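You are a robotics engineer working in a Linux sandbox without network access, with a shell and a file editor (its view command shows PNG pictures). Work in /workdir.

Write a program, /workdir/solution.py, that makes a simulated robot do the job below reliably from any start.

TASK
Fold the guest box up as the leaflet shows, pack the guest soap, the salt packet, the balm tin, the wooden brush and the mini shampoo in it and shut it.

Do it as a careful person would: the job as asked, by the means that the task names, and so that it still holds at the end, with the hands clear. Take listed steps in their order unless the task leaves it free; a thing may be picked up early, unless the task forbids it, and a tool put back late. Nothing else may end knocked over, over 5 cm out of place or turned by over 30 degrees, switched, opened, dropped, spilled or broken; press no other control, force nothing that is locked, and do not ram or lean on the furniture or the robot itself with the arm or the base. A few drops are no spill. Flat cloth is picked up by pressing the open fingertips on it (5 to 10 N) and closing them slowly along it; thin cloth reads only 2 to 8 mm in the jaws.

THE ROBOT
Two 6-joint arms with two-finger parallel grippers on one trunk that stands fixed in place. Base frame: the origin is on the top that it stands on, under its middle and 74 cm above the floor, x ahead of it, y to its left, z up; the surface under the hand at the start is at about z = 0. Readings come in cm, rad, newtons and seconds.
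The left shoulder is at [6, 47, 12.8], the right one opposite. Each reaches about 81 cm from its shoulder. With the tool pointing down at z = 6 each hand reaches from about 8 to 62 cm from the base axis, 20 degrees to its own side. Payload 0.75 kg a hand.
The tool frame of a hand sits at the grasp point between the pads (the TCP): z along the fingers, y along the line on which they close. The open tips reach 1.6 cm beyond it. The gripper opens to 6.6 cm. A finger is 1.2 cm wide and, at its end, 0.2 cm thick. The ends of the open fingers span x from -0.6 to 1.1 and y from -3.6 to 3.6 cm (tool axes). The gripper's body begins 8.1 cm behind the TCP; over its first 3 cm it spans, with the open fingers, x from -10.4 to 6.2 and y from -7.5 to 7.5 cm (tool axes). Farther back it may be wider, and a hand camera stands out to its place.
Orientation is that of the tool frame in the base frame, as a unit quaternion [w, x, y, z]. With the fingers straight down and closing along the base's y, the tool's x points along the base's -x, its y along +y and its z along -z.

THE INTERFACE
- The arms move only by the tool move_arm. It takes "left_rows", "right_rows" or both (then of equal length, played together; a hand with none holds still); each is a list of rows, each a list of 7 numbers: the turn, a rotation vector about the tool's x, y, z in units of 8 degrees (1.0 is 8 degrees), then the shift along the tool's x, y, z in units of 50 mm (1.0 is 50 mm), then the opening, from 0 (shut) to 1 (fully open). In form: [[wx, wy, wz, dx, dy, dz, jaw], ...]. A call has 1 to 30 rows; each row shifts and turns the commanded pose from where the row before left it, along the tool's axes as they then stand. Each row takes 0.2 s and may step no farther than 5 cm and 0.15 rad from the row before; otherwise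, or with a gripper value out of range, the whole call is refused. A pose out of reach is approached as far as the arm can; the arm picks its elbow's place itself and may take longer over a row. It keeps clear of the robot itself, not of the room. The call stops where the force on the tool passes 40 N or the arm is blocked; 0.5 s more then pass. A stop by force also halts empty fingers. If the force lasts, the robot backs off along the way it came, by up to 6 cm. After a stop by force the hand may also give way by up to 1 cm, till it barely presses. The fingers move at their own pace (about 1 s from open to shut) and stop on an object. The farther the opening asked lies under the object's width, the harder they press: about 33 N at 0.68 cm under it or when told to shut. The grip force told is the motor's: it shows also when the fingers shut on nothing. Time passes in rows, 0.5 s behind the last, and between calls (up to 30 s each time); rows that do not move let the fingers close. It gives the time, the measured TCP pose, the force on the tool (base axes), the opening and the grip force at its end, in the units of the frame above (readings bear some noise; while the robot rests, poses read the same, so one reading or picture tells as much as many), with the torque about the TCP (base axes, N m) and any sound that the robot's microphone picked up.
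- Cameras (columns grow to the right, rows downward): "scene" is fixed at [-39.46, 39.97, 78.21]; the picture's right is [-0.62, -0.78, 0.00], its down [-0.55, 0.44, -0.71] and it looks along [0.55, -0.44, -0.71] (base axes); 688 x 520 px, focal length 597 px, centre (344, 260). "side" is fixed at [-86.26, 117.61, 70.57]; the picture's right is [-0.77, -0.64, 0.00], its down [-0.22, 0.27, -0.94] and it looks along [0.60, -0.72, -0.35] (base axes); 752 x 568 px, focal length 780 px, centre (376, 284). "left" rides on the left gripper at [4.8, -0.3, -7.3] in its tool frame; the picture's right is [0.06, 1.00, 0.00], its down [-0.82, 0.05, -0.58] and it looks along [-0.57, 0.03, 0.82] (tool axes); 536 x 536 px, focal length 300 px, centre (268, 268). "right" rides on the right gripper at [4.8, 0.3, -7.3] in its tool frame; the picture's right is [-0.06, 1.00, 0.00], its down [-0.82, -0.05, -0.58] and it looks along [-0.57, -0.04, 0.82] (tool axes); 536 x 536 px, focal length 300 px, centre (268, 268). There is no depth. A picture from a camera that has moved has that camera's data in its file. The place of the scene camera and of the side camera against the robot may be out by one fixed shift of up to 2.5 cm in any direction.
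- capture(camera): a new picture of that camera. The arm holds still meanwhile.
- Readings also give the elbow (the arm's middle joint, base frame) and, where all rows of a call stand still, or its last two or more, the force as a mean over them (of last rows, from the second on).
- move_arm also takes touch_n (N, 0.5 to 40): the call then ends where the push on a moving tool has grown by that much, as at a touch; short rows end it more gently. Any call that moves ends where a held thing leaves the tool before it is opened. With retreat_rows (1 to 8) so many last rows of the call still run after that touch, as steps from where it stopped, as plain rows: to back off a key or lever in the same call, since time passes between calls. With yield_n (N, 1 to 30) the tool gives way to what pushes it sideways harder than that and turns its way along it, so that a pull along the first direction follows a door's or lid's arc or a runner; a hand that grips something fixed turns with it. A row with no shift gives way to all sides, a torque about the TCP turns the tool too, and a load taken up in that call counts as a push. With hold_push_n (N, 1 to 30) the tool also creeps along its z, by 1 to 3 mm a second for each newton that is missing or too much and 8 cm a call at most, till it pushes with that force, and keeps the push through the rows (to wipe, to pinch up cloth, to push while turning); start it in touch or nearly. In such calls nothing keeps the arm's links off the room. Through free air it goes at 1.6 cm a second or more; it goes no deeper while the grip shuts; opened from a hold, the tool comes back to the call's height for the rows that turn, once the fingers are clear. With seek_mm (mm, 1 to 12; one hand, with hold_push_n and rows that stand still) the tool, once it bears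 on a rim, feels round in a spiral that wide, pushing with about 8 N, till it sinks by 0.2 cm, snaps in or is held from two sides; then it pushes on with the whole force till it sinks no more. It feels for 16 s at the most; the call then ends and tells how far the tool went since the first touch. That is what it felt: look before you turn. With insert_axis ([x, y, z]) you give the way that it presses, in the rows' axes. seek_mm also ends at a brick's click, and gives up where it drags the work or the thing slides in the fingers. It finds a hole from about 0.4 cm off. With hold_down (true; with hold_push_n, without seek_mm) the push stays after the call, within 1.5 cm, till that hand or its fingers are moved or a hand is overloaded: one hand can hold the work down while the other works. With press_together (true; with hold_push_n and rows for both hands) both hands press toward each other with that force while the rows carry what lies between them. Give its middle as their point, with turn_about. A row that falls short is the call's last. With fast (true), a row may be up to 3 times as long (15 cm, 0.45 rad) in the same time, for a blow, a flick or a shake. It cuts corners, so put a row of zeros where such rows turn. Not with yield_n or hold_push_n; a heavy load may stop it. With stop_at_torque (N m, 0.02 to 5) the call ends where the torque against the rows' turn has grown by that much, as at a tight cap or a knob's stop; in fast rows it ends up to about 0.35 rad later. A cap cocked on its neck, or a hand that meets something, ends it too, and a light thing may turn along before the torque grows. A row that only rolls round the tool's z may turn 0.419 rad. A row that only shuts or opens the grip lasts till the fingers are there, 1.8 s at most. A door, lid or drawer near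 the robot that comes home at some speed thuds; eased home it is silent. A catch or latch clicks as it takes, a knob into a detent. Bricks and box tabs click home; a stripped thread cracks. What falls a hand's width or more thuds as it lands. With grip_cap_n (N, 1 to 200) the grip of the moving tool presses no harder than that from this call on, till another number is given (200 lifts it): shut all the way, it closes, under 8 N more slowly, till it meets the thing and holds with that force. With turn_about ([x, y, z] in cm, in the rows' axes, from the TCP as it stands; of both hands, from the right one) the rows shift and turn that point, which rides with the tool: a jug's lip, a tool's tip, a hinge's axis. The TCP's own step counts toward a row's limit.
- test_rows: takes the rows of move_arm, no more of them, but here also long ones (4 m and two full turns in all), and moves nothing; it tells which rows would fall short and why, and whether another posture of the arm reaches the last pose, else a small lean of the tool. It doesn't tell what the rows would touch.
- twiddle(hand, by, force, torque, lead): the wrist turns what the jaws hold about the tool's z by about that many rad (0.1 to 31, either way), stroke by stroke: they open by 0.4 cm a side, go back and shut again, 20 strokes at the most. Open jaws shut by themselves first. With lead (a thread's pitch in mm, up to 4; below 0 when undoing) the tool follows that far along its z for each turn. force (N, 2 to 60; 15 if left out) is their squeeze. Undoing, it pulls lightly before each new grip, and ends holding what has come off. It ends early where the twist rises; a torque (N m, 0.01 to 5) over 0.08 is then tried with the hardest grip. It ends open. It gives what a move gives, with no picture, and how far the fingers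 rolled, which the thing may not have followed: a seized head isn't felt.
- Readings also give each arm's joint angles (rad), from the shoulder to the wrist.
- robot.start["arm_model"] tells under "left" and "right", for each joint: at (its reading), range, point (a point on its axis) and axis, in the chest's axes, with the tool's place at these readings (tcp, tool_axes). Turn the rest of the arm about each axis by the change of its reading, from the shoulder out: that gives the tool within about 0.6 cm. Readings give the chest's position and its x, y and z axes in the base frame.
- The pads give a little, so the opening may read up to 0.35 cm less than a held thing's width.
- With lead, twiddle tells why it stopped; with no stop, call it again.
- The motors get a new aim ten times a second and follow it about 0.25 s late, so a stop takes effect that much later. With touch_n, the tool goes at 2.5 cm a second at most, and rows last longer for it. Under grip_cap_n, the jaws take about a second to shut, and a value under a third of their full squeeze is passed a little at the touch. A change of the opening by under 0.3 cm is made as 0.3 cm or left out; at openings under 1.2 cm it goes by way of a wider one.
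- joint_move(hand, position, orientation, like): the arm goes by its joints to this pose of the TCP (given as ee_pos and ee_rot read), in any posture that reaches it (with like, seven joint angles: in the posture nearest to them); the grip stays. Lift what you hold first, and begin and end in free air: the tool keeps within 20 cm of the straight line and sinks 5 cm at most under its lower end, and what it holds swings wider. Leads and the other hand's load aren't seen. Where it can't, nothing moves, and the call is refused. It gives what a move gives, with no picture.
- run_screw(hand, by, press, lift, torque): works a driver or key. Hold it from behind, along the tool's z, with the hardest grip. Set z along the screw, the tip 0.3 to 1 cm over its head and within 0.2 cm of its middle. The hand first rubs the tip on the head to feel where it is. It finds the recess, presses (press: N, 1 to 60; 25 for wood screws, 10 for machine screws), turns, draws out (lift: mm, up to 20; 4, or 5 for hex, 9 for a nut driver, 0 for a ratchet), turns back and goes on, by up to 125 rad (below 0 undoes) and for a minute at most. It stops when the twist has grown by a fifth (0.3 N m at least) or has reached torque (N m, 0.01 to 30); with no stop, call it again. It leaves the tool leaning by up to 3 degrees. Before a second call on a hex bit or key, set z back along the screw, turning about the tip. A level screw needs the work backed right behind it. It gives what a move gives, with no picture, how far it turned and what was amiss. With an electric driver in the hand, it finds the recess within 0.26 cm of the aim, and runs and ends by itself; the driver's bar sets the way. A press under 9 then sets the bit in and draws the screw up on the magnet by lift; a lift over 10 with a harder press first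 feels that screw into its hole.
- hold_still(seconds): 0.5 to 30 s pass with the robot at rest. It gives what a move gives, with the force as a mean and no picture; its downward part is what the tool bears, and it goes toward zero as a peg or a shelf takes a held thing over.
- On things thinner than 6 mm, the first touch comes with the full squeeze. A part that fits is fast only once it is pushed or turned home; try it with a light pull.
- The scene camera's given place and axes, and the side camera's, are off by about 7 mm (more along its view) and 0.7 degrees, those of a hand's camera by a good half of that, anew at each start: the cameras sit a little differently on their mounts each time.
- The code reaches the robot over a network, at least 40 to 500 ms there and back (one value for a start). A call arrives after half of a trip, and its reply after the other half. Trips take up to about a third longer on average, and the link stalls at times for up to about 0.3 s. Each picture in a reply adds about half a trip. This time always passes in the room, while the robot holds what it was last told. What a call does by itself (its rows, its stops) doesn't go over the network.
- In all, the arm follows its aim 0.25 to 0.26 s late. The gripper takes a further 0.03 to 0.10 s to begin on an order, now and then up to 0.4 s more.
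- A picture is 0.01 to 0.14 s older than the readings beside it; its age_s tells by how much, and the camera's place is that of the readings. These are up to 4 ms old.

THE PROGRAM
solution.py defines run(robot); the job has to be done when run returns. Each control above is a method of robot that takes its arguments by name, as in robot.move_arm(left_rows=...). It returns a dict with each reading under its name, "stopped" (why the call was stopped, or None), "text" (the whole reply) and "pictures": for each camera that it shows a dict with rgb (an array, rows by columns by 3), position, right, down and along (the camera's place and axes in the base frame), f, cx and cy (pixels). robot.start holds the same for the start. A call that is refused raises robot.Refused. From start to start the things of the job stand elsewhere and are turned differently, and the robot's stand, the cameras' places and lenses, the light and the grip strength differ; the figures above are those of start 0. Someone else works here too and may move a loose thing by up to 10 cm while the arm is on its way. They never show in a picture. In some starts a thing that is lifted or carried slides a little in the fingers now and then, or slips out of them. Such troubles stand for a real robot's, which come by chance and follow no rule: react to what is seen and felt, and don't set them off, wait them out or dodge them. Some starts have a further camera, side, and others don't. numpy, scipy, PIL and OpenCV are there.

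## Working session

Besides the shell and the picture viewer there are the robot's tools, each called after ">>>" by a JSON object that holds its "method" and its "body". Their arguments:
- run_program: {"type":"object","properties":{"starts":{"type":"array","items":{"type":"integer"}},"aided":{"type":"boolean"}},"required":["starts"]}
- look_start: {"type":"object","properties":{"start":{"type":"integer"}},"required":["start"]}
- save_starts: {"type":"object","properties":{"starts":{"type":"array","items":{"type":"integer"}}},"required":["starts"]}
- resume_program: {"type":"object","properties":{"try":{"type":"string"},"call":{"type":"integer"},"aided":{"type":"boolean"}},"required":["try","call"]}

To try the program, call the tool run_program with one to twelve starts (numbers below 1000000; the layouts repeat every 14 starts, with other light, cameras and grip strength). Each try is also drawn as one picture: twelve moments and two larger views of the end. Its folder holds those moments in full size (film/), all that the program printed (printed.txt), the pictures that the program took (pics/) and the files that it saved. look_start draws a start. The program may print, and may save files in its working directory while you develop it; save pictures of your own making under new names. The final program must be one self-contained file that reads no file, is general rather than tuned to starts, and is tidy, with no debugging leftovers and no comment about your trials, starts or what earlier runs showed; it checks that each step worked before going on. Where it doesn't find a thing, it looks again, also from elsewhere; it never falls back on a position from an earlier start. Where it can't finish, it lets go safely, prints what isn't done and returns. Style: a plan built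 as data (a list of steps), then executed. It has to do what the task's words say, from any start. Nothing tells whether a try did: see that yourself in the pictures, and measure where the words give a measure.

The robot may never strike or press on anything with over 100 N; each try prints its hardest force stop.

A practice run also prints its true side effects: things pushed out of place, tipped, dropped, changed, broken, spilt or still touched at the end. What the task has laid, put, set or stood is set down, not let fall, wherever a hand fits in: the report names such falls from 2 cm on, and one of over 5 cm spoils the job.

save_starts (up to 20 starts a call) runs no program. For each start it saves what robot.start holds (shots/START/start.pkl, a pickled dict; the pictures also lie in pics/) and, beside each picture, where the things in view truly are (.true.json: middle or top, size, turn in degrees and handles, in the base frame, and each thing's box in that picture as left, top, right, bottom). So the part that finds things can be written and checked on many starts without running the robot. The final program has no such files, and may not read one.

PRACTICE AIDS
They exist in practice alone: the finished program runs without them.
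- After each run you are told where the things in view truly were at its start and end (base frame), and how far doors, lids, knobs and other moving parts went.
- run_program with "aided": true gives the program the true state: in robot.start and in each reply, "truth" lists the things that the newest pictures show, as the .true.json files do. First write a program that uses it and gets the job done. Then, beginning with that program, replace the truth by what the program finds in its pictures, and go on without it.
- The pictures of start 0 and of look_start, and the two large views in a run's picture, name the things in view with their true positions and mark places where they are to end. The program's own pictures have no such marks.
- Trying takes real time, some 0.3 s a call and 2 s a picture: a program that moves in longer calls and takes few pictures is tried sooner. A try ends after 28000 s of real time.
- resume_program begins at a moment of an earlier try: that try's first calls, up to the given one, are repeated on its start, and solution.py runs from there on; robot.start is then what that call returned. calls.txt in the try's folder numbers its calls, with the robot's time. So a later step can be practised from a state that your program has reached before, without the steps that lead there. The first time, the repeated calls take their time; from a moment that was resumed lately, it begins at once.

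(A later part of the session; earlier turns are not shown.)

```bash
cd /workdir && wc -l src/*.py dev/* 2>/dev/null; cat src/a_kin.py src/b_motion.py
```

```text
   162 src/a_kin.py
   243 src/b_motion.py
    80 src/c_model.py
   255 src/d_vision.py
    96 src/d_vision2.py
    87 src/e_job.py
   434 src/f_steps.py
   117 src/f_steps2.py
    49 src/f_steps3.py
    57 src/g_plan.py
     2 dev/boxposes.npy
    37 dev/closing.py
    37 dev/closing_ok.py
   130 dev/dbg.py
     7 dev/ed.py
     3 dev/env.py
    45 dev/errmodel.py
    37 dev/errmodel2.py
    26 dev/fitdead.py
    11 dev/fitkp.py
    26 dev/geo.py
    27 dev/layouts.py
     3 dev/lg
    38 dev/lib0.py
   115 dev/lib1.py
    13 dev/mk
     2 dev/mk.sh
    16 dev/mont.py
    25 dev/off.py
    12 dev/over.py
    14 dev/plot.py
    15 dev/rect.py
    18 dev/refine_outline.py
    79 dev/vis0.py
  2318 total
import re
from contextlib import suppress
from functools import cache
from itertools import permutations, product, takewhile

import cv2
import numpy as np
from scipy.ndimage import map_coordinates
from scipy.optimize import least_squares
from scipy.spatial.distance import cdist
from scipy.spatial.transform import Rotation

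# Lengths are in cm. Angles are in degrees, except joint angles and rotation vectors.

HANDS = ("left", "right")


# ---------------------------------------------------------------- geometry

def vec(*values):
    return np.array(values, float)


def unit(v):
    v = np.asarray(v, float)
    return v / np.linalg.norm(v)


def sin(angle):
    return np.sin(np.radians(angle))


def cos(angle):
    return np.cos(np.radians(angle))


def wrap(angle, period=360.0):
    return (angle + period / 2) % period - period / 2


def heading(v):
    return np.degrees(np.arctan2(v[1], v[0]))


def from_rotvec(v):
    return cv2.Rodrigues(np.asarray(v, float))[0]


def to_rotvec(matrix):
    return Rotation.from_matrix(matrix).as_rotvec()


def turn(axis, angle):
    return from_rotvec(unit(axis) * np.radians(angle))


X, Y, Z = np.eye(3)


class Pose:
    """A rigid transform: a place p and a matrix of axes R."""

    def __init__(self, p=(0, 0, 0), R=np.eye(3)):
        self.p, self.R = np.array(p, float), R

    def __matmul__(self, other):
        if isinstance(other, Pose):
            return Pose(self.p + self.R @ other.p, self.R @ other.R)
        return np.asarray(other, float) @ self.R.T + self.p

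    def inverse(self):
        return Pose(-self.R.T @ self.p, self.R.T)

    def shifted(self, shift):
        return Pose(self.p + shift, self.R)

    def toward(self, other, share):
        spin = from_rotvec(to_rotvec(self.R.T @ other.R) * share)
        return Pose(self.p + (other.p - self.p) * share, self.R @ spin)


def on_table(x, y, yaw):
    return Pose((x, y, 0), turn(Z, yaw))


def hinged(point, axis, angle):
    R = turn(axis, angle)
    return Pose(point - R @ point, R)


def axes(along, camera_side):
    """Tool axes with the fingers pointing along one direction and the camera on a given side."""
    z = unit(along)
    y = unit(np.cross(z, camera_side))
    return np.column_stack([np.cross(y, z), y, z])


# ---------------------------------------------------------------- arm kinematics

SHOULDER = {"left": vec(6, 47, 12.82), "right": vec(6, -47, 12.82)}
UPPER_ARM, FOREARM = vec(5.955, 0, 30), 30.0
TIP = vec(0.35, 0, 1.6)                 # the middle between the fingertips, from the TCP
WRIST = vec(0, 0, -20) - TIP            # the wrist's centre, from that middle
FLANGE = np.column_stack([-Z, Y, X])
JOINT_LOW = vec(-3.0, -1.8, 0.25, -3.0, 0.2, -3.0)
JOINT_HIGH = vec(3.04, 1.2, 3.08, 3.0, 2.17, 3.0)


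def arm_chain(hand, q):
    """The elbow's place and the fingertip pose at these joint angles."""
    waist = from_rotvec(Z * q[0])
    elbow = SHOULDER[hand] + waist @ from_rotvec(Y * q[1]) @ UPPER_ARM
    fore = waist @ from_rotvec(Y * (q[1] + q[2] - np.pi / 2))
    R = fore @ from_rotvec(X * q[3]) @ from_rotvec(Y * q[4]) @ from_rotvec(X * q[5]) @ FLANGE
    return elbow, Pose(elbow + fore[:, 0] * FOREARM - R @ WRIST, R)


def forward(hand, q):
    return arm_chain(hand, q)[1]


def inverse(hand, pose):
    """Joint angles for a fingertip pose; out of reach, those of the stretched arm."""
    w = pose @ WRIST - SHOULDER[hand]
    upper = np.linalg.norm(UPPER_ARM)
    reach = np.clip(np.linalg.norm(w), 2, upper + FOREARM - 1e-6)
    lift = np.arccos((upper ** 2 + reach ** 2 - FOREARM ** 2) / (2 * upper * reach))
    bend = np.arccos((reach ** 2 - upper ** 2 - FOREARM ** 2) / (2 * upper * FOREARM))
    rise = np.arctan2(w[2], np.hypot(w[0], w[1])) + lift
    waist = np.arctan2(w[1], w[0])
    shoulder = np.arctan2(UPPER_ARM[2], UPPER_ARM[0]) - rise
    M = (from_rotvec(Z * waist) @ from_rotvec(Y * (bend - rise))).T @ pose.R @ FLANGE.T
    return vec(waist, shoulder, np.pi / 2 - shoulder - rise + bend, np.arctan2(M[1, 0], -M[2, 0]),
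               np.arccos(np.clip(M[0, 0], -1, 1)), np.arctan2(M[0, 1], M[0, 2]))


MOUNT = {"left": Pose((4.8, -0.3, -7.3) - TIP, from_rotvec((-0.490, -0.462, 1.459))),
         "right": Pose((4.8, 0.3, -7.3) - TIP, from_rotvec((-0.469, -0.498, 1.574)))}
ERROR_SPREAD = np.r_[np.radians([0.8, 0.6, 0.8, 3, 3, 3]), [0.7, 0.7, 0.5], np.radians([0.3] * 3),
                     [0.7] * 3, np.radians([0.25] * 3)]


class Calibration:
    """How an arm differs from its readings: joint offsets, its base's place, its camera's mount."""

    def __init__(self, hand, values=np.zeros(18)):
        self.hand, self.values = hand, values
        self.offsets = values[:6]
        tilt = from_rotvec(values[9:12])
        self.base = Pose(SHOULDER[hand] - tilt @ SHOULDER[hand] + values[6:9], tilt)
        self.mount = Pose(MOUNT[hand].p + values[12:15], from_rotvec(values[15:]) @ MOUNT[hand].R)

    def pose(self, q):
        return self.base @ forward(self.hand, q + self.offsets)

    def joints(self, pose):
        return inverse(self.hand, self.base.inverse() @ pose) - self.offsets

    def camera(self, q):
        return self.pose(q) @ self.mount


# ---------------------------------------------------------------- motion

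class Failure(Exception):
    """A step did not work."""


FULL_GAP = 6.59
JAW_STEP = 0.31                         # the least change of the opening that the gripper makes directly
JOINT_STIFFNESS = vec(150, 225, 280, 75, 200, 10) * 100     # N cm per rad
WAIT = ()


class Load:
    """A force that the hand is to exert, at a point given in the fingertip frame."""

    def __init__(self, force=(0, 0, 0), point=(0, 0, 0)):
        self.force, self.point = vec(*force), vec(*point)

    def deflection(self, hand, q):
        here = forward(hand, q) @ self.point
        levers = np.array([forward(hand, q + 1e-5 * e) @ self.point - here for e in np.eye(6)]) / 1e-5
        return levers @ self.force / JOINT_STIFFNESS


UNLOAD = Load()


def slack(hand, q, loaded):
    """How far each joint sags under the arm's weight, and how far its friction holds it back."""
    lever = np.linalg.norm((forward(hand, q) @ (0.8 * WRIST) - SHOULDER[hand])[:2])
    return (np.radians([0, 0.027 * lever, 0.33, 0, 0, 0]),
            np.radians([0.11, 0.4 if loaded else 0.025 * lever, 0.48, 0.17, 0.32, 0.1]))


def rows_along(aims):
    """The rows that lead from each aim (a TCP pose and a jaw opening) to the next."""
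    steps = [(a.inverse() @ b, jaw) for (a, _), (b, jaw) in zip(aims, aims[1:])]
    return [np.r_[np.degrees(to_rotvec(step.R)) / 8, step.p / 5, np.clip(jaw / FULL_GAP, 0, 1)].tolist()
            for step, jaw in steps]


def rows_between(a, b, pace, spin=0.115):
    travel = max(np.linalg.norm(a.p - b.p), np.linalg.norm(a @ -TIP - b @ -TIP))
    return max(1, int(np.ceil(max(travel / pace, np.linalg.norm(to_rotvec(a.R.T @ b.R)) / spin))))


# Spheres (x, y, z, radius) that stand for a hand, in its fingertip frame, and for the robot's fixed parts.
HAND_SHAPE = np.array([(0, 2.5, -1, 1.3), (0, -2.5, -1, 1.3), (0, 3, -5, 2.5), (0, -3, -5, 2.5), (0, 6, -10, 2.3),
                       (0, -6, -10, 2.3), (4.2, 0, -9, 2.3), (-8.5, 0, -13.7, 3.4), (0, 0, -14, 4), (*WRIST, 4)])
ROBOT_SHAPE = np.vstack([np.linspace((0, 0, 0, 5), (0, 0, 10, 4), 4), np.linspace((0, 0, 10, 3), (-16, 0, 58, 3), 17),
                         *(np.linspace((6, y, 0, 9.5), (6, y, 13, 9.5), 3) for y in (47, -47)),
                         *((-7, y, 3, 8) for y in (47, -47))])


def arm_shape(hand, q):
    elbow, pose = arm_chain(hand, q)
    return np.vstack([np.c_[pose @ HAND_SHAPE[:, :3], HAND_SHAPE[:, 3]], np.linspace((*(pose @ WRIST), 4), (*elbow, 4), 7)])


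def joint_travel(a, b):
    return np.linalg.norm((a - b) * (3, 3, 2, 1, 1, 1))


def distance(a, b):
    return (cdist(a[:, :3], b[:, :3]) - a[:, 3:] - b[:, 3]).min()


class Arm:
    def __init__(self, hand, reply):
        self.hand = hand
        self.model = Calibration(hand)
        self.read(reply)
        self.jaw = self.gap
        self.resume()

    def read(self, reply):
        w, x, y, z = reply[self.hand + "_ee_rot"]
        tcp = Pose(reply[self.hand + "_ee_pos"], Rotation.from_quat([x, y, z, w]).as_matrix())
        self.q = inverse(self.hand, tcp @ Pose(TIP))
        self.gap, self.squeeze = reply[self.hand + "_finger_gap"], reply[self.hand + "_grasp_force"]
        self.force = vec(*reply[self.hand + "_contact_force"])

    def resume(self):
        """Take the measured posture as the commanded one, as the robot does after a stop."""
        self.sent, self.wanted, self.trend, self.load = self.q, self.q, np.zeros(6), UNLOAD

    @property
    def pose(self):
        return self.model.pose(self.q)

    @property
    def goal(self):
        return self.model.pose(self.wanted)

    @property
    def aim(self):
        return forward(self.hand, self.sent) @ Pose(-TIP)

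    def reaches(self, pose, margin=0.0):
        q = self.model.joints(pose)
        return bool(np.all(q > JOINT_LOW + margin) and np.all(q < JOINT_HIGH - margin))

    def aims_to(self, q, jaw, load):
        """The aims that lead to q. Each joint is sent on by what sag, friction and the load take away."""
        sag, friction = slack(self.hand, q, load is not UNLOAD)
        if load is not self.load and q is self.wanted:
            self.trend = np.zeros(6)
        self.trend = np.clip(self.trend + (q - self.wanted) / np.radians(0.1), -1, 1)
        before = self.aim
        self.wanted, self.load = q, load
        if abs(jaw - self.jaw) > JAW_STEP:
            self.jaw = jaw if jaw > 2 * JAW_STEP else 0.0
        self.sent = q - sag + friction * self.trend + load.deflection(self.hand, q)
        shares = np.linspace(0, 1, rows_between(before, self.aim, 4.8, 0.145) + 1)[1:]
        return [(before.toward(self.aim, share), self.jaw) for share in shares]

    def track(self, way, pace):
        """A way lists poses, jaw openings, loads, or tuples of these. Gives (joints, jaw, load) for each row."""
        pose, q, jaw, load, track = self.goal, self.wanted, self.jaw, self.load, []
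        for station in way:
            postures = [q]
            for part in station if isinstance(station, tuple) else (station,):
                if isinstance(part, Load):
                    load = part
                elif isinstance(part, Pose):
                    between = [pose.toward(part, s) for s in np.linspace(0, 1, rows_between(pose, part, pace) + 1)[1:]]
                    if not all(map(self.reaches, between)):
                        raise Failure(f"the {self.hand} hand cannot reach {part.p.round(1)}")
                    pose, postures = part, [self.model.joints(p) for p in between]
                else:
                    jaw = part
            track += [(posture, jaw, load) for posture in postures]
            q = postures[-1]
        return track


class Arms:
    """Both arms, moved by true fingertip poses."""

    def __init__(self, robot):
        self.robot = robot
        self.arm = {hand: Arm(hand, robot.start) for hand in HANDS}
        self.reply = robot.start
        self.obstacles = {"robot": ROBOT_SHAPE}

    def __getitem__(self, hand):
        return self.arm[hand]

    def note(self, reply):
        self.reply = reply
        for arm in self.arm.values():
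            arm.read(reply)

    def anchor(self, hand, aim=None):
        """Rows are relative; this fixes the commanded pose that they start from."""
        aim = aim or self.arm[hand].aim
        x, y, z, w = Rotation.from_matrix(aim.R).as_quat().tolist()
        self.note(self.robot.joint_move(hand=hand, position=aim.p.tolist(), orientation=[w, x, y, z]))

    def clearance(self, hand, q):
        other = next(arm for arm in self.arm.values() if arm.hand != hand)
        return distance(arm_shape(hand, q), np.vstack([arm_shape(other.hand, other.q), *self.obstacles.values()]))

    def free(self, hand, pose, room=1.0):
        arm = self.arm[hand]
        return arm.reaches(pose, 0.03) and self.clearance(hand, arm.model.joints(pose)) > room

    def allows(self, hand, pose):
        """Whether the robot's own guard against meeting itself lets the hand take the pose."""
        arm = self.arm[hand]
        aims = [(forward(hand, q) @ Pose(-TIP), arm.jaw) for q in np.linspace(arm.sent, arm.model.joints(pose), 10)]
        return not re.search(r"short: row[^(]*9", self.robot.test_rows(**{hand + "_rows": rows_along(aims)})["text"])

    def nearest(self, hand, choices):
        """From the first list of poses in which any is free, the one that the hand comes to soonest."""
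        arm = self.arm[hand]
        for poses in choices:
            poses = [pose for pose in poses if self.free(hand, pose, 1.8)]
            if poses:
                return min(poses, key=lambda pose: joint_travel(arm.model.joints(pose), arm.wanted))
        raise Failure(f"the {hand} hand has no room")

    def route(self, hand, pose):
        """A way through free air to the pose, made of stretches that are straight in the joints."""
        arm = self.arm[hand]
        ends = [arm.wanted, arm.model.joints(pose)]
        lane = np.arctan2(-SHOULDER[hand][1], 10)
        stops = ends + [
            np.r_[waist, inverse(hand, Pose(SHOULDER[hand] + spot, axes(-Z, -X)))[1:5], end[5]]
            for waist in (ends[0][0], ends[1][0], lane) for spot in ((27, 0, 4), (42, 0, 2), (24, 0, 20)) for end in ends]
        room = [min(2.0, self.clearance(hand, q)) for q in ends] + [2.0] * len(stops)
        lowest = min(9, *(forward(hand, q).p[2] for q in ends)) - 0.5

        def travel(chain):
            return sum(joint_travel(stops[a], stops[b]) + 0.1 for a, b in zip(chain, chain[1:]))

        @cache
        def free(a, b):
            shares = np.linspace(0, 1, 3 + int(8 * travel((a, b))))
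            return all(self.clearance(hand, q) > min(room[a], room[b]) - 0.3 and forward(hand, q).p[2] > lowest
                       for q in stops[a] + np.outer(shares, stops[b] - stops[a]))

        chains = sorted(((0, *via, 1) for count in range(3) for via in permutations(range(2, len(stops)), count)), key=travel)
        chain = next((chain for chain in chains if all(map(free, chain, chain[1:]))), None)
        if chain is None or not arm.reaches(pose):
            raise Failure(f"the {hand} hand has no free way to {pose.p.round(1)}")
        fine = [arm.model.pose(q) for a, b in zip(chain, chain[1:]) for q in np.linspace(stops[a], stops[b], 150)]
        way = [fine[0]]
        for here, ahead in zip(fine[1:], fine[2:]):
            if rows_between(way[-1], ahead, 3.0) > 1:
                way.append(here)
        return way[1:] + [pose]

    def rest(self, seconds):
        self.note(self.robot.hold_still(seconds=seconds))

    def move(self, ways, pace=3.0, **options):
        """Play the hands' ways together. Returns whether they ran to their ends."""
        tracks = {hand: self.arm[hand].track(way, pace) for hand, way in ways.items()}
        aims = {hand: [(self.arm[hand].aim, self.arm[hand].jaw)] for hand in ways}
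        for hand, track in tracks.items():
            aims[hand] += [aim for state in track for aim in self.arm[hand].aims_to(*state)]
        length = max(map(len, aims.values()))
        for own in aims.values():
            own += own[-1:] * (length - len(own))
        done = 0
        while done < length - 1:
            rows = {hand + "_rows": rows_along(own[done:done + 31]) for hand, own in aims.items()}
            self.note(self.robot.move_arm(**rows, **options))
            let_go = re.search(r"row (\d+).*held thing left", self.reply["text"])
            if let_go:
                done += int(let_go.group(1))
                for hand, own in aims.items():
                    self.anchor(hand, own[done][0])
            elif self.reply["stopped"] or "out of reach" in self.reply["text"]:
                for hand in ways:
                    self.arm[hand].resume()
                return False
            else:
                done += 30
        return True
```

```bash
cd /workdir && cat src/e_job.py src/f_steps2.py
```

```text
# ---------------------------------------------------------------- the robot and what it knows

PARKED = {"left": vec(-0.9, -0.55, 1.55, 0, 1.9, 0), "right": vec(0.9, -0.55, 1.55, 0, 1.9, 0)}


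class Job:
    def __init__(self, robot):
        self.arms = Arms(robot)
        self.box = None
        self.doubt = {}                 # the creases that have been worked since the last look, with their ranges
        self.scene_camera = None
        self.rear = None                # the x of the table's rear edge
        self.surveys = []               # the pictures for the calibration
        self.overview = {}              # TopViews of the table, by the spot looked at

    def picture(self, name):
        view = View(name, self.arms.robot.capture(camera=name)["pictures"][name], self.arms.arm.get(name))
        if name == "scene" and self.scene_camera:
            view.camera = self.scene_camera
        return view

    def move(self, hand, *way, **options):
        if not self.arms.move({hand: way}, **options):
            raise Failure(f"the {hand} arm was stopped")

    def fly(self, hand, pose, jaw=WAIT):
        self.move(hand, jaw, *self.arms.route(hand, pose))

    def park(self, hand):
        if joint_travel(self.arms[hand].wanted, PARKED[hand]) > 0.2:
            self.fly(hand, self.arms[hand].model.pose(PARKED[hand]))

    def expect_card(self, hand):
        if not 0.08 < self.arms[hand].gap < 1.4:
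            raise Failure(f"the {hand} hand missed the card")

    def better_side(self, hand, poses):
        """The side (1 or -1) for the hand's camera on which poses(side) leave the arm the most room."""
        def room(side):
            postures = np.array([self.arms[hand].model.joints(pose) for pose in poses(side)])
            return min(10 * (postures - JOINT_LOW).min(), 10 * (JOINT_HIGH - postures).min(),
                       10 * (3 - abs(np.diff(postures, axis=0)).max()), *(self.arms.clearance(hand, q) for q in postures))

        return max((1, -1), key=room)

    def view_from(self, hand, place, target, tops=range(0, 360, 20)):
        """A picture of a target from a place, or from as near to that as there is room."""
        shifts = sorted(product(range(-16, 17, 4), range(-16, 17, 4), (0, 6)), key=np.linalg.norm)
        choices = ([looking(hand, vec(*shift) + place, target, turn(Z, top) @ X) for top in tops] for shift in shifts)
        self.move(hand, FULL_GAP, *self.arms.route(hand, self.arms.nearest(hand, choices)), WAIT, WAIT)
        return self.picture(hand)

    def assume(self, angles):
        self.box = Box(self.box.place, self.box.angles | angles)

    def look(self, spot=(0, 0), spread=1.5):
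        """Measure the box's place, and the angles that are in doubt, from over a spot in its frame."""
        target = self.box.pose @ (*spot, 0)
        views = [self.view_from("right", target + 26 * Z, target), self.picture("scene")]
        self.box, self.doubt = fit_box(views, self.box, self.doubt, spread), {}

    def withdraw(self, hand):
        """Set down or let go what the hand holds, and draw the hand back."""
        arm = self.arms[hand]
        arm.resume()
        self.arms.anchor(hand)
        if arm.gap > 1.8 and arm.squeeze > 5 and arm.jaw == 0:
            self.arms.move({hand: [arm.goal.shifted(Z * (0.7 - arm.goal.p[2]))]}, pace=0.3, touch_n=10)
            self.arms.anchor(hand)
        back = arm.goal @ Pose(-5 * Z)
        way = takewhile(arm.reaches, (back, back.shifted(5 * Z))) if arm.goal.p[2] < 14 else ()
        self.arms.move({hand: [min(FULL_GAP, arm.gap + 1.5), WAIT, WAIT, *way]}, grip_cap_n=200)
        self.arms.anchor(hand)

    def recover(self):
        """After a step has failed: free the hands and look anew."""
        for hand in HANDS[::-1]:
            self.withdraw(hand)
        for hand in HANDS:
            self.park(hand)
        if self.box is None or not (self.doubt or any(self.box.angles.values())):
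            self.box = find_blank(self.picture("scene"))
        else:
            self.box = fit_box([self.picture("scene")], self.box, spread=4)
            self.look()


# ---------------------------------------------------------------- packing

SPOTS = [(16, 24), (32, -44), (36, 26), (22, -56), (22, 4), (2, 22), (28, 44), (50, 24), (46, -44), (13, -15), (24, -28),
         (0, -30), (48, 46), (0, 8)]
SEEN = 0.48                             # a match above this is the thing itself


def look_down(job, spot, height):
    """Gives the hand on the spot's side of the table, and its TopView from over the spot."""
    hand, other = HANDS if spot[1] > -7 else HANDS[::-1]
    if np.linalg.norm(job.arms[other].goal.p[:2] - spot) < 35:
        job.park(other)
    return hand, TopView(job.view_from(hand, (*spot, height), (*spot, 1)))


def locate(job, thing, last_seen=()):
    """Search for a thing. Gives a hand that is now over it, and its place as that hand sees it."""
    searched = []

    def likely_spots():
        yield from last_seen
        for _ in range(2):
            for spot in [None] * bool(job.overview) + [spot for spot in SPOTS if spot not in job.overview]:
                if spot:
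                    job.overview[spot] = look_down(job, spot, 37)[1]
                place, match = thing.find(job.overview.values(), apart_from=searched)
                if match > 0.38:
                    yield place[:2]
            job.overview.clear()

    for spot in likely_spots():
        for _ in range(3):
            hand, top = look_down(job, spot, 23)
            place, match = thing.find([top], spot, 14)
            if match > SEEN and np.linalg.norm(place[:2] - spot) < 3:
                return hand, place
            searched.append(spot)
            if match < 0.4 or np.linalg.norm(place[:2] - spot) < 1:
                break
            spot = place[:2]
    raise Failure(f"the {thing.name} is not to be seen")


def grips(job, hand, thing, lying, goal):
    """Pairs of fingertip poses for taking a thing and setting it down that have room, the most upright first."""
    arms, model = job.arms, job.arms[hand].model
    for lean, tilt in product((0, 10, 18), (15, 25, 8) if hand == "left" else (0, 15, -15, 25)):
        tool = Pose(0.55 * Z, axes(-Z * cos(tilt) - X * sin(tilt), X))
        put = (goal @ on_table(0, 0, 0 if hand == "left" else 180) @ tool).shifted(CARD * Z)
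        lift = max(0, (thing.width / 2 + 0.8) * sin(lean) - 0.3)
        takes = [(lying @ on_table(0, 0, yaw) @ hinged(0.8 * Z, X, roll) @ tool).shifted(lift * Z)
                 for yaw in range(0, 360, 20 if thing.round else 180) for roll in {lean, -lean}]
        takes = [take for take in takes if all(arms.free(hand, pose, 0.6) for pose in (take, take.shifted(8 * Z), put))]
        takes.sort(key=lambda take: abs(model.joints(take)[5]) - min(4, arms.clearance(hand, model.joints(take))))
        yield from ((take, put) for take in takes)


def nudge(job, hand, thing, lying, goal):
    """Slide a thing lengthwise under a fingertip to where the hand can take it."""
    for distance in (4, -4, 7, -7, 10, -10, 13, -13):
        end = lying @ Pose(distance * X)
        if np.all((end.p > TABLE[0] + 5)[:2] & (end.p < TABLE[2] - 5)[:2]) and any(grips(job, hand, thing, end, goal)):
            ways = [turn(Z, yaw) @ X for yaw in range(0, 360, 20)]
            top = job.arms.nearest(hand, ([Pose(lying.p + 2.3 * Z, axes(-Z * cos(tilt) + way * sin(tilt), way)) for way in ways]
                                          for tilt in (0, 20, -20, 35, -35)))
            job.fly(hand, top.shifted(7 * Z), 0.0)
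            top = top.shifted(Z * (touch_down(job, hand, top) - 0.35))
            end = top.shifted(end.p - lying.p + unit(end.p - lying.p))
            job.move(hand, top, end, end.shifted(7 * Z), pace=0.8)
            return [end.p[:2]]
    raise Failure(f"there is no room to take the {thing.name}")


def carry(job, hand, thing, lying, take, put):
    """Bring a thing into the box. Gives the spots at which it may be afterward."""
    arm = job.arms[hand]

    def held():
        return abs(arm.gap - thing.width) < 0.9

    job.fly(hand, take.shifted(8 * Z), FULL_GAP)
    job.move(hand, take.shifted(4.5 * Z))
    place, match = thing.find([TopView(job.picture(hand))], lying.p[:2], 4)
    log("     hover", fm(flat(lying.inverse() @ on_table(*place))), round(match, 2))
    if match < 0.25 or np.linalg.norm(place[:2] - lying.p[:2]) > 1:
        return [lying.p[:2]]
    job.move(hand, (take.shifted(2.5 * Z), min(FULL_GAP, thing.width + 1.8)), take, WAIT, 0.0, WAIT, WAIT, pace=0.6)
    if not held():
        job.move(hand, FULL_GAP, WAIT, take.shifted(8 * Z))
        return [lying.p[:2]]
    job.move(hand, take.shifted(2 * Z), take.shifted(8 * Z))
    job.fly(hand, put.shifted(7.5 * Z))
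    if not held():
        return np.linspace(put.p[:2], take.p[:2], 4)
    job.move(hand, put.shifted(2.5 * Z), WAIT)
    if not job.arms.move({hand: [put, WAIT]}, pace=0.5):
        job.arms.anchor(hand)
    job.move(hand, arm.gap + 0.8, WAIT, arm.goal.shifted(Z), put.shifted(9 * Z))
    return [put.p[:2]]


def pack(job, thing, slot):
    """Lay a thing at its slot in the box, lengthwise along the front wall."""
    goal, last_seen = job.box.pose @ Pose((*slot, 0)), ()
    for _ in range(7):
        hand, place = locate(job, thing, last_seen)
        askew = 0 if thing.round else abs(wrap(place[2] - job.box.place[2], 180))
        if np.linalg.norm(place[:2] - goal.p[:2]) < 1.2 and askew < 15:
            return
        job.park(HANDS[hand == "left"])
        lying = on_table(*place)
        inward = 0.4 * unit((SHOULDER[hand] - lying.p) * (1, 1, 0))
        grip = next((grip for grip in grips(job, hand, thing, lying, goal) if job.arms.allows(hand, grip[0].shifted(inward))), None)
        last_seen = carry(job, hand, thing, lying, *grip) if grip else nudge(job, hand, thing, lying, goal)
    raise Failure(f"the {thing.name} does not stay in its place")
```

```bash
cd /workdir && cat src/f_steps.py
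```

```text
# ---------------------------------------------------------------- getting ready

# Camera places and headings of the picture's top for the calibration.
SURVEY = {"right": [((14, -22, 24), -10), ((18, -14, 23), -130), ((12, -6, 25), 110), ((20, -25, 24), 150),
                    ((15, -2, 24), 50), ((4, -26, 24), 170), ((-4, -20, 23), 20), ((2, -16, 23), -100)],
          "left": [((14, 16, 25), 5), ((18, 8, 24), 130), ((13, 0, 25), -110), ((17, -8, 23), 180),
                   ((15, -6, 24), -40), ((6, 22, 25), -150)]}


def note_leaflet(job, *views):
    first = View("scene", job.arms.robot.start["pictures"]["scene"])
    first.camera = job.scene_camera or first.camera
    job.arms.obstacles["leaflet"] = leaflet_shape(find_leaflet([first, *views]))


def clear_view(job):
    note_leaflet(job)
    for hand in HANDS:
        job.arms.anchor(hand)
        job.park(hand)
    job.box = find_blank(job.picture("scene"))


def calibrate(job, viewpoints):
    """Learn the arms' errors and the scene camera's pose from pictures of the flat blank."""
    seen = []
    for hand, stations in viewpoints.items():
        for place, top in stations:
            target = job.box.pose @ (Y * np.clip(0.7 * (job.box.pose.inverse() @ place)[1], -4, 22))
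            if job.arms.free(hand, looking(hand, place, target, turn(Z, top) @ X)):
                view = job.view_from(hand, place, target, [top])
                seen.append((view, match_blank(view, job.box)))
        job.park(hand)
        if sum(view.name == hand and match is not None for view, match in seen) < 2:
            raise Failure(f"the {hand} camera does not see the blank")
    job.surveys.append((job.box.place, [pair for pair in seen if pair[1]]))
    places, models = fit_calibration(job.surveys, {hand: job.arms[hand].model for hand in HANDS})
    for hand, model in models.items():
        job.arms[hand].model = model
    scene = job.picture("scene")
    job.box, match = Box(places[-1]), match_blank(scene, job.box)
    if match is None:
        raise Failure("the scene camera does not see the blank")
    job.scene_camera = scene.camera = fit_camera(scene, job.box, match)
    job.rear = job.rear or find_rear_edge(scene)
    note_leaflet(job, scene)


def touch_down(job, hand, pose, force=5):
    """Lower the hand by steps till it is held up with a force. Gives how far above the pose that is."""
    arm = job.arms[hand]
    job.move(hand, pose.shifted(1.5 * Z), pose.shifted(0.7 * Z), WAIT)
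    free = arm.force[2]
    for height in np.arange(0.3, -0.8 - force / 30, -0.2):
        job.move(hand, pose.shifted(height * Z), WAIT)
        if arm.force[2] > free + force or (arm.pose.p - arm.goal.p)[2] > 0.15 + force / 33:
            return (arm.pose.p - pose.p)[2]
    raise Failure(f"the {hand} hand meets nothing")


def press(job, hand, point, R, force, jaw=0.0):
    """Press the card on the table with the fingertips."""
    touch = Pose(point + Z * (0.23 + 0.5 * abs(R[2, 0]) + 0.2 * abs(R[2, 1])), R)
    job.fly(hand, touch.shifted(9 * Z), jaw)
    job.move(hand, touch.shifted(Z * touch_down(job, hand, touch)), Load(-force / 2 * Z), Load(-force * Z))


def lift_off(job, hand):
    job.move(hand, Load(-4 * Z), UNLOAD, job.arms[hand].goal.shifted(9 * Z))


def overhang(job):
    """The place for a side wall's crease at which the wall reaches out over the table's rear edge."""
    return vec(min(-8.6, job.rear + 1.6), -21, 0)


def rear_wall(box):
    return min(("left wall", "right wall"), key=lambda name: box.crease(name).p[0])


def drag_blank(job):
    """Slide the flat blank under a fingertip till a side wall overhangs the table."""
    for _ in range(5):
        shift = (overhang(job) - job.box.crease(rear_wall(job.box)).p) * (1, 1, 0)
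        if np.linalg.norm(shift) < 0.9:
            return
        press(job, "right", job.box.pose @ (5 * Y) + 2 * unit(shift), axes(-Z, -X), 11)
        end = job.arms["right"].goal.shifted(1.1 * shift)
        job.move("right", (end, Load(11 * (0.35 * unit(shift) - Z))), pace=1.0)
        lift_off(job, "right")
        job.park("right")
        job.box = find_blank(job.picture("scene"))
    raise Failure("the blank does not slide")


# ---------------------------------------------------------------- folding

def leaning(tilt, side):
    """Tool axes in a crease's frame: closing across the crease, leaning outward by tilt."""
    return axes((-sin(tilt), 0, -cos(tilt)), Y * side)


def on_panel(radius, angle, off=0.0):
    """A point in a crease's frame, on a panel folded to this angle; off is toward its outer face."""
    return vec(radius * cos(angle) + off * sin(angle), 0, radius * sin(angle) - off * cos(angle))


class Crease:
    """Fingertip poses at a crease, with the hand's camera on one side."""

    def __init__(self, frame, side):
        self.frame, self.side = frame, side

    def middle(self, point, tilt):
        return self.frame @ Pose(point, leaning(tilt, self.side))

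    def inner(self, point, tilt, gap):
        """The pose that has the inner fingertip at a point."""
        return self.middle(point + vec(cos(tilt), 0, -sin(tilt)) * gap / 2, tilt)

    def outer(self, point, tilt, gap):
        return self.inner(point, tilt, -gap)

    def pinch(self, radius, angle, most=90):
        return self.middle(on_panel(radius, angle), min(most, 90 - angle))

    def fork(self, width, bite, angle, tilt, play=0.0):
        """The pose and opening with a panel's edge on the outer finger and the inner fingertip on its face."""
        slant = 90 - tilt - angle
        gap = (bite * sin(slant) + CARD) / cos(slant)
        return self.outer(on_panel(width, angle, CARD / 2) - on_panel(bite, 90 - tilt), tilt, gap), gap + play


def crease_at(job, name, shift=(0, 0), tilts=(25, 0, -25, -52)):
    frame = job.box.crease(name, shift)
    return Crease(frame, job.better_side("right", lambda side: [Crease(frame, side).pinch(3.5, 90 - t) for t in tilts]))


def measure(job, name, expected, shift=(0, 0), inward=2):
    spot = (job.box.pose.inverse() @ job.box.crease(name, shift).p)[:2]
    job.assume({name: expected})
    job.look(spot - inward * unit(spot))
    return job.box.angles[name]


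def fold_overhanging(job, name, upto, shift=(0, 0)):
    """Fold a flat panel that overhangs the table, forking it with one finger under its edge."""
    width, bite, tilt = PANELS[name].width, 1.9, 45
    crease = crease_at(job, name, shift, (tilt, 20, 0, 90 - upto))

    def fork(angle, play=0.0):
        return crease.fork(width, bite, angle, tilt, play)

    first, gap = fork(0, 2.0)
    job.doubt[name] = 0, 110
    job.fly("right", crease.middle((width, 0, 9), 10), gap)
    job.move("right", crease.middle((width, 0, 2), 30), first, fork(0, 1.0), *map(fork, range(0, 46, 9)), 0.0, WAIT, WAIT)
    job.expect_card("right")
    bend(job, crease, width - bite, 45, upto)
    measure(job, name, rest_angle(upto), shift)


def rest_angle(upto):
    """Where a crease comes to rest after it has been held at an angle for some seconds."""
    return 0.62 * upto - 4


def bend(job, crease, radius, start, upto):
    """Turn a pinched panel on to an angle, hold it there while the crease takes its set, and let it go."""
    def tip(angle):
        return crease.outer(on_panel(radius, angle, CARD / 2), -50, 0.8), 0.8

    steepest, end = min(upto, 142), rest_angle(upto) + 10
    push = [(*tip((steepest + upto) / 2), Load(-9 * Z)), tip(upto)] if upto > steepest else []
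    job.move("right", *(crease.pinch(radius, angle) for angle in np.linspace(start, steepest, 16)[1:]), *push)
    job.arms.rest(6)
    job.move("right", (*tip(steepest), UNLOAD) if push else WAIT,
             *(crease.pinch(radius, angle) for angle in np.linspace(steepest - 5, end, 9)),
             3.5, WAIT, WAIT, crease.pinch(radius + 2.5, end - 5), crease.pinch(radius + 2.5, end - 5).shifted(5 * Z))


def tow(job, name, grip, *places):
    """Slide the box through some places by a wall. grip is the point where it is taken, in its crease's frame."""
    places = [job.box.place, *places]
    places[0] = places[0] + Z * 360 * np.round((places[1][2] - places[0][2]) / 360)
    boxes = [Box(place, job.box.angles) for a, b in zip(places, places[1:]) for place in np.linspace(a, b, 12)]

    def grips(side):
        return [Crease(box.crease(name), side).middle(grip, 90 - box.angles[name]) for box in boxes]

    way = grips(job.better_side("right", grips))
    job.fly("right", way[0] @ Pose(-6 * Z), 4.0)
    job.move("right", way[0], 0.0, WAIT, WAIT, WAIT)
    job.expect_card("right")
    job.move("right", *way, WAIT, 4.0, WAIT, WAIT, way[-1] @ Pose(-6 * Z), pace=1.5)
    job.box = boxes[-1]
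    job.look()


def tow_to(job, name, grip, goal, via=()):
    """Tow the box till it lies at the goal, aiming past it by what it lagged."""
    aim = vec(*goal)
    for attempt in range(4):
        miss = vec(*(goal - job.box.place)[:2], wrap(goal[2] - job.box.place[2]))
        if np.linalg.norm(miss / (1, 1, 4)) < 0.8 + 0.2 * attempt:
            return
        if np.linalg.norm(miss / (1, 1, 4)) < 2:
            aim = goal + 0.4 * miss
        tow(job, name, grip, *(place for place in via if (place[2] - job.box.place[2]) * (goal[2] - place[2]) > 0), aim)
    raise Failure("the box does not follow the hand")


FOR_EARS, FOR_FRONT = vec(4.5, -20.5, 6), vec(14.8, -16.5, 14)
FOR_WING, FOR_PACKING, FOR_LID = vec(13, -23, 90), vec(12.5, -15, 90), vec(14.7, -18.7, 90)


def tow_by_side(job, goal):
    name = max(("right wall", "left wall"), key=lambda name: job.box.angles[name] > 45)
    job.box = Box((*job.box.place[:2], wrap(job.box.place[2] - 90) + 90), job.box.angles)
    yaw = job.box.place[2]
    tow_to(job, name, on_panel(3.3, job.box.angles[name]), goal, [(5, -24.5, yaw - 1), (5, -24.5, 40)] if yaw > 60 else [])


def tow_by_front(job, goal):
    tow_to(job, "front", vec(-0.33, 0, 2.8), goal, [(13, -17, 30), (13, -17, 75)])


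def tow_lid_out(job, goal):
    """Tow the box to the goal, or so much farther back that the wings reach out over the table's rear edge."""
    tow_by_front(job, goal + vec(1, 0.7, 0) * min(0, job.rear + 24.6 - goal[0]))


def fold_rear_walls(job):
    """Fold the side wall that overhangs. If it is the right one, turn the blank round for the left one."""
    job.look((job.box.pose.inverse() @ (overhang(job) + 3 * X))[:2])
    if rear_wall(job.box) == "right wall":
        start_fold(job, "right wall", 135)
    if job.box.angles["right wall"] > STARTED:
        tow_by_side(job, overhang(job) + (9.6, 0.5, 5))
    start_fold(job, "left wall", 135)


def prise(job, name, shift):
    """Start a flat panel's fold: one fingertip pins the card, the other lifts the panel by its edge."""
    arm, crease, width = job.arms["right"], crease_at(job, name, shift), PANELS[name].width
    frame, gap = crease.frame, width + 1.1

    def edge(reach, tilt, z):
        return crease.outer(vec(width + reach, 0, z), tilt, gap)

    job.doubt[name] = 0, 60
    job.fly("right", edge(0.7, 7, 9), gap)
    table = touch_down(job, "right", edge(0.7, 7, 0))
    job.move("right", *(edge(reach, 7, table - 0.12) for reach in (0.4, 0.1, -0.2)), edge(-0.2, 2.4, table - 0.22), WAIT)
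    gap = arm.gap
    pin = (frame.inverse() @ arm.pose).p - X * gap / 2 + Z * 0.12
    inner = arm.pose.R.T @ frame.R @ (-X * gap / 2)
    push = frame.R @ vec(-8, 0, -22)
    job.move("right", crease.inner(pin, 2.4, gap), Load(push, inner / 2), width - 0.8, WAIT, grip_cap_n=15)
    gap = arm.gap
    pin[0] = (frame.inverse() @ arm.pose).p[0] - gap / 2
    way = [crease.inner(pin - Z * 0.2 * sin(tilt), tilt, gap + tilt / 46 * 0.7) for tilt in range(-2, -47, -4)]
    job.move("right", (way[0], Load(push, inner)), *way[1:], *[WAIT] * 17)
    job.move("right", (way[-1].shifted(0.5 * Z), FULL_GAP, UNLOAD), way[-2].shifted(0.8 * Z), way[5].shifted(1.3 * Z),
             way[5].shifted(3 * Z), way[2].shifted(9 * Z), grip_cap_n=200)
    measure(job, name, 20, shift, inward=9)


STARTED = 21                            # from this angle on, a finger fits under a panel


def start_fold(job, name, upto=None, shift=(0, 0)):
    """Begin a fold: over the table's edge, up to an angle, or else by prising."""
    for aside in (0, 0, 1, -1, 2, -2):
        if job.box.angles[name] > STARTED:
            return
        if upto:
            fold_overhanging(job, name, upto, shift)
        else:
            if job.box.place[0] < 0.5:
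                tow_by_side(job, FOR_EARS)
            prise(job, name, (0, aside))
    raise Failure(f"the {name} does not come up")


def crease_to(job, name, upto, shift=(0, 0)):
    """Take a panel whose fold is started and bend it on."""
    crease, width, angle = crease_at(job, name, shift), PANELS[name].width, job.box.angles[name]
    radius = width - 1.5
    job.doubt[name] = 15, 125
    if angle > 58:
        job.fly("right", crease.pinch(radius, angle, 15).shifted(7 * Z), 3.0)
        job.move("right", crease.pinch(radius, angle, 15), 0.0, WAIT, WAIT)
    else:
        first, gap = crease.fork(width, 1.6, angle, 25, 2.4)
        job.fly("right", first.shifted(8 * Z), gap)
        job.move("right", first, crease.fork(width, 1.6, angle, 25, 1.2),
                 *(crease.fork(width, 1.6, a, 25) for a in np.linspace(angle, 65, 5)), 0.0, WAIT, WAIT)
    job.expect_card("right")
    bend(job, crease, radius, max(angle, 68), upto)
    measure(job, name, rest_angle(upto), shift)


def roll_ear(job, name, upto):
    """Pinch an ear and turn it inward about its upright crease."""
    sx, sy = np.sign(PANELS[name].crease.p[:2])
    hinge = job.box.pose.inverse() @ job.box.frame(PANELS[name].parent) @ vec(sx * 12.99, sy * 8.83, CARD / 2)
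    start = job.box.angles[name]
    job.doubt[name] = -12, 120

    def pinch(angle):
        return job.box.pose @ hinged(hinge, Z, sx * sy * angle) @ Pose(hinge + 3.87 * sy * Y, axes(-Z, Y * sy))

    first = Pose(pinch(start).p, pinch(max(start, 8)).R)
    out = job.box.pose.R @ X * sx * (start < 8)
    job.fly("right", first.shifted(out + 6 * Z), 4.0)
    job.move("right", first.shifted(out), 2.0, WAIT, (first.shifted(0.6 * out), 1.3), first.shifted(0.3 * out),
             (first, 0.0), WAIT, WAIT)
    job.expect_card("right")
    job.move("right", *map(pinch, np.arange(upto, start + 8, -6)[::-1]))
    job.arms.rest(6)
    job.move("right", *map(pinch, np.linspace(upto - 6, 96, 10)), 2.4, WAIT, WAIT, pinch(92).shifted(6 * Z))
    measure(job, name, 88)


def square_up(job, how, name, least, upto, *more):
    """Bend a panel ever farther till it rests at an angle or beyond."""
    for attempt in range(5):
        missing = least - attempt * (attempt > 1) - job.box.angles[name]
        if missing < 0:
            return
        upto = min(166, upto + (1.5 * missing + 1) * (attempt > 0))
        how(job, name, upto, *more)
    raise Failure(f"the {name} springs back")


def hold_flap(job):
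    press(job, "left", job.box.pose @ vec(4, 34, 0), axes(-Z, Y - X), 20)


def let_go(job):
    lift_off(job, "left")
    job.park("left")


def hold_base(job):
    job.park("right")
    press(job, "left", job.box.pose @ (4 * Y), job.box.pose.R @ axes(-Z * cos(38) - Y * sin(38), Y), 24)


FRONT_RANGES = {"front": (25, 93), "inner": (0, 91)}


def raise_front(job):
    """Lift the inner wall's edge till it stays off the table, then take it and pull the front wall up by it."""
    crease = Crease(job.box.crease("front", (1.5, 0)), -1)

    def edge(reach, bent=0, z=0):
        return crease.outer(vec(WALL, 0, z) + on_panel(5.79 + reach, bent), min(27, 10 + 0.4 * bent), 4.0)

    def lifted(z):
        return [edge(0.4, z=z), edge(0, z=z), edge(-0.35, z=z), WAIT, *(edge(-0.62, bent, z) for bent in (1, *range(4, 49, 7)))]

    def pinch(front, bent, radius=3.4):
        point = on_panel(WALL, front) + on_panel(0.67, front + bent / 2) + on_panel(radius, front + bent)
        return crease.middle(point, min(27, 90 - front - bent))

    if job.box.angles["front"] > 33:
        return
    job.doubt["front"] = 0, 60
    job.fly("right", edge(0.8, z=9), 4.0)
    table = touch_down(job, "right", edge(0.8))
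    for depth in (0.1, 0.18):
        if job.arms.move({"right": lifted(table - depth)}):
            job.arms.rest(4)
        else:
            job.arms.anchor("right")
        job.move("right", edge(0.8, 30), edge(0.8, 15), edge(0.8, z=table + 0.3))
    job.move("right", *lifted(table), edge(-2, 52), (pinch(12, 44), 2.0), WAIT, (pinch(20, 38), 0.0), WAIT, WAIT)
    job.expect_card("right")
    job.move("right", *(pinch(front, 32 - (front - 30) / 6) for front in range(30, 81, 5)))
    job.arms.rest(4)
    job.move("right", *(pinch(front, 22) for front in range(75, 54, -5)), 3.0, WAIT, WAIT, pinch(55, 22, radius=7))
    job.assume({"inner": 6})
    if measure(job, "front", 43, inward=-4) < 33:
        raise Failure("the front wall does not come up")


def roll_over(job):
    """Push the inner wall over the ears and down, then squeeze it against the front wall till its tabs catch."""
    crease = Crease(job.box.crease("front", (0.7, 0)), -1)

    def tip(x, z, tilt=25, gap=2.6):
        return crease.inner(vec(x, 0, z), tilt, gap), gap

    def behind(front, gap):
        return crease.outer(on_panel(4.5, front, 0.3), 26, gap), gap

    if job.box.angles["front"] > 84:
        return
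    job.doubt |= FRONT_RANGES
    if job.box.angles["inner"] < 27:
        job.fly("right", *tip(9.3, 13, 12))
        job.move("right", tip(9.3, 5.5, 12), tip(7, 5.3), tip(4, 6.5), tip(1, 7.1), tip(-0.6, 7.1), tip(-1.3, 6.8),
                 tip(-1.8, 6.2), pace=1.5)
    else:
        job.fly("right", *tip(-1.7, 14, 0, 6.5))
        job.move("right", tip(-1.7, 6.2, 0, 6.5), *(behind(front, 6.5) for front in range(40, 91, 10)), pace=1.5)
        job.move("right", *(behind(90, gap) for gap in (5.6, 4.7, 3.8, 2.9)))
    job.move("right", tip(-2.1, 5.5, 25, 2.9), tip(-2.3, 4.8, 25, 3.2), tip(-2.5, 4.1, 20, 3.2), tip(-2.7, 3.2, 10, 3.2),
             tip(-2.8, 2.2, 0, 3.2), tip(-2.9, 0.6, 0, 3.2), WAIT, tip(-2.3, 0.6, -6, 3.0), WAIT, tip(-1.8, 0.6, -6, 2.2),
             WAIT, WAIT, tip(-1.2, 0.7, -6, 1.4), WAIT, WAIT, pace=1.0)
    for pull in (0.1, 0.3, 0.5, 0.5):
        job.move("right", tip(pull - 0.33, 0.8, -6 - 10 * pull, 0.0), *[WAIT] * 4, tip(-0.33, 0.8, 0, 0.0), *[WAIT] * 4)
        if job.arms["right"].gap < 1.0:
            break
    job.move("right", tip(-0.33, 0.7, -5, 0.0), tip(-0.1, 0.6, -10, 0.0), *[WAIT] * 4)
    job.move("right", 2.2, WAIT, WAIT, (crease.middle((-0.33, 0, 1), 0), 5.0), WAIT, crease.middle((-0.33, 0, 8), 0))


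def lock_front(job):
    """Press on the front wall's top till its tabs click into the base."""
    top = Crease(job.box.crease("front"), -1).middle((-0.42, 0, 5.7), 0) @ on_table(0, 0, -35)
    job.doubt |= FRONT_RANGES
    job.fly("right", top.shifted(3 * Z), 0.0)
    touch_down(job, "right", top, 22)
    job.arms.rest(6)
    job.move("right", top.shifted(6 * Z))
    job.assume({"inner": 90})
    if measure(job, "front", 90, inward=-4) < 84:
        raise Failure("the front wall does not stay up")
    job.assume(dict.fromkeys(("front", "inner", "left wall", "right wall", "left front ear", "right front ear"), 90))
```

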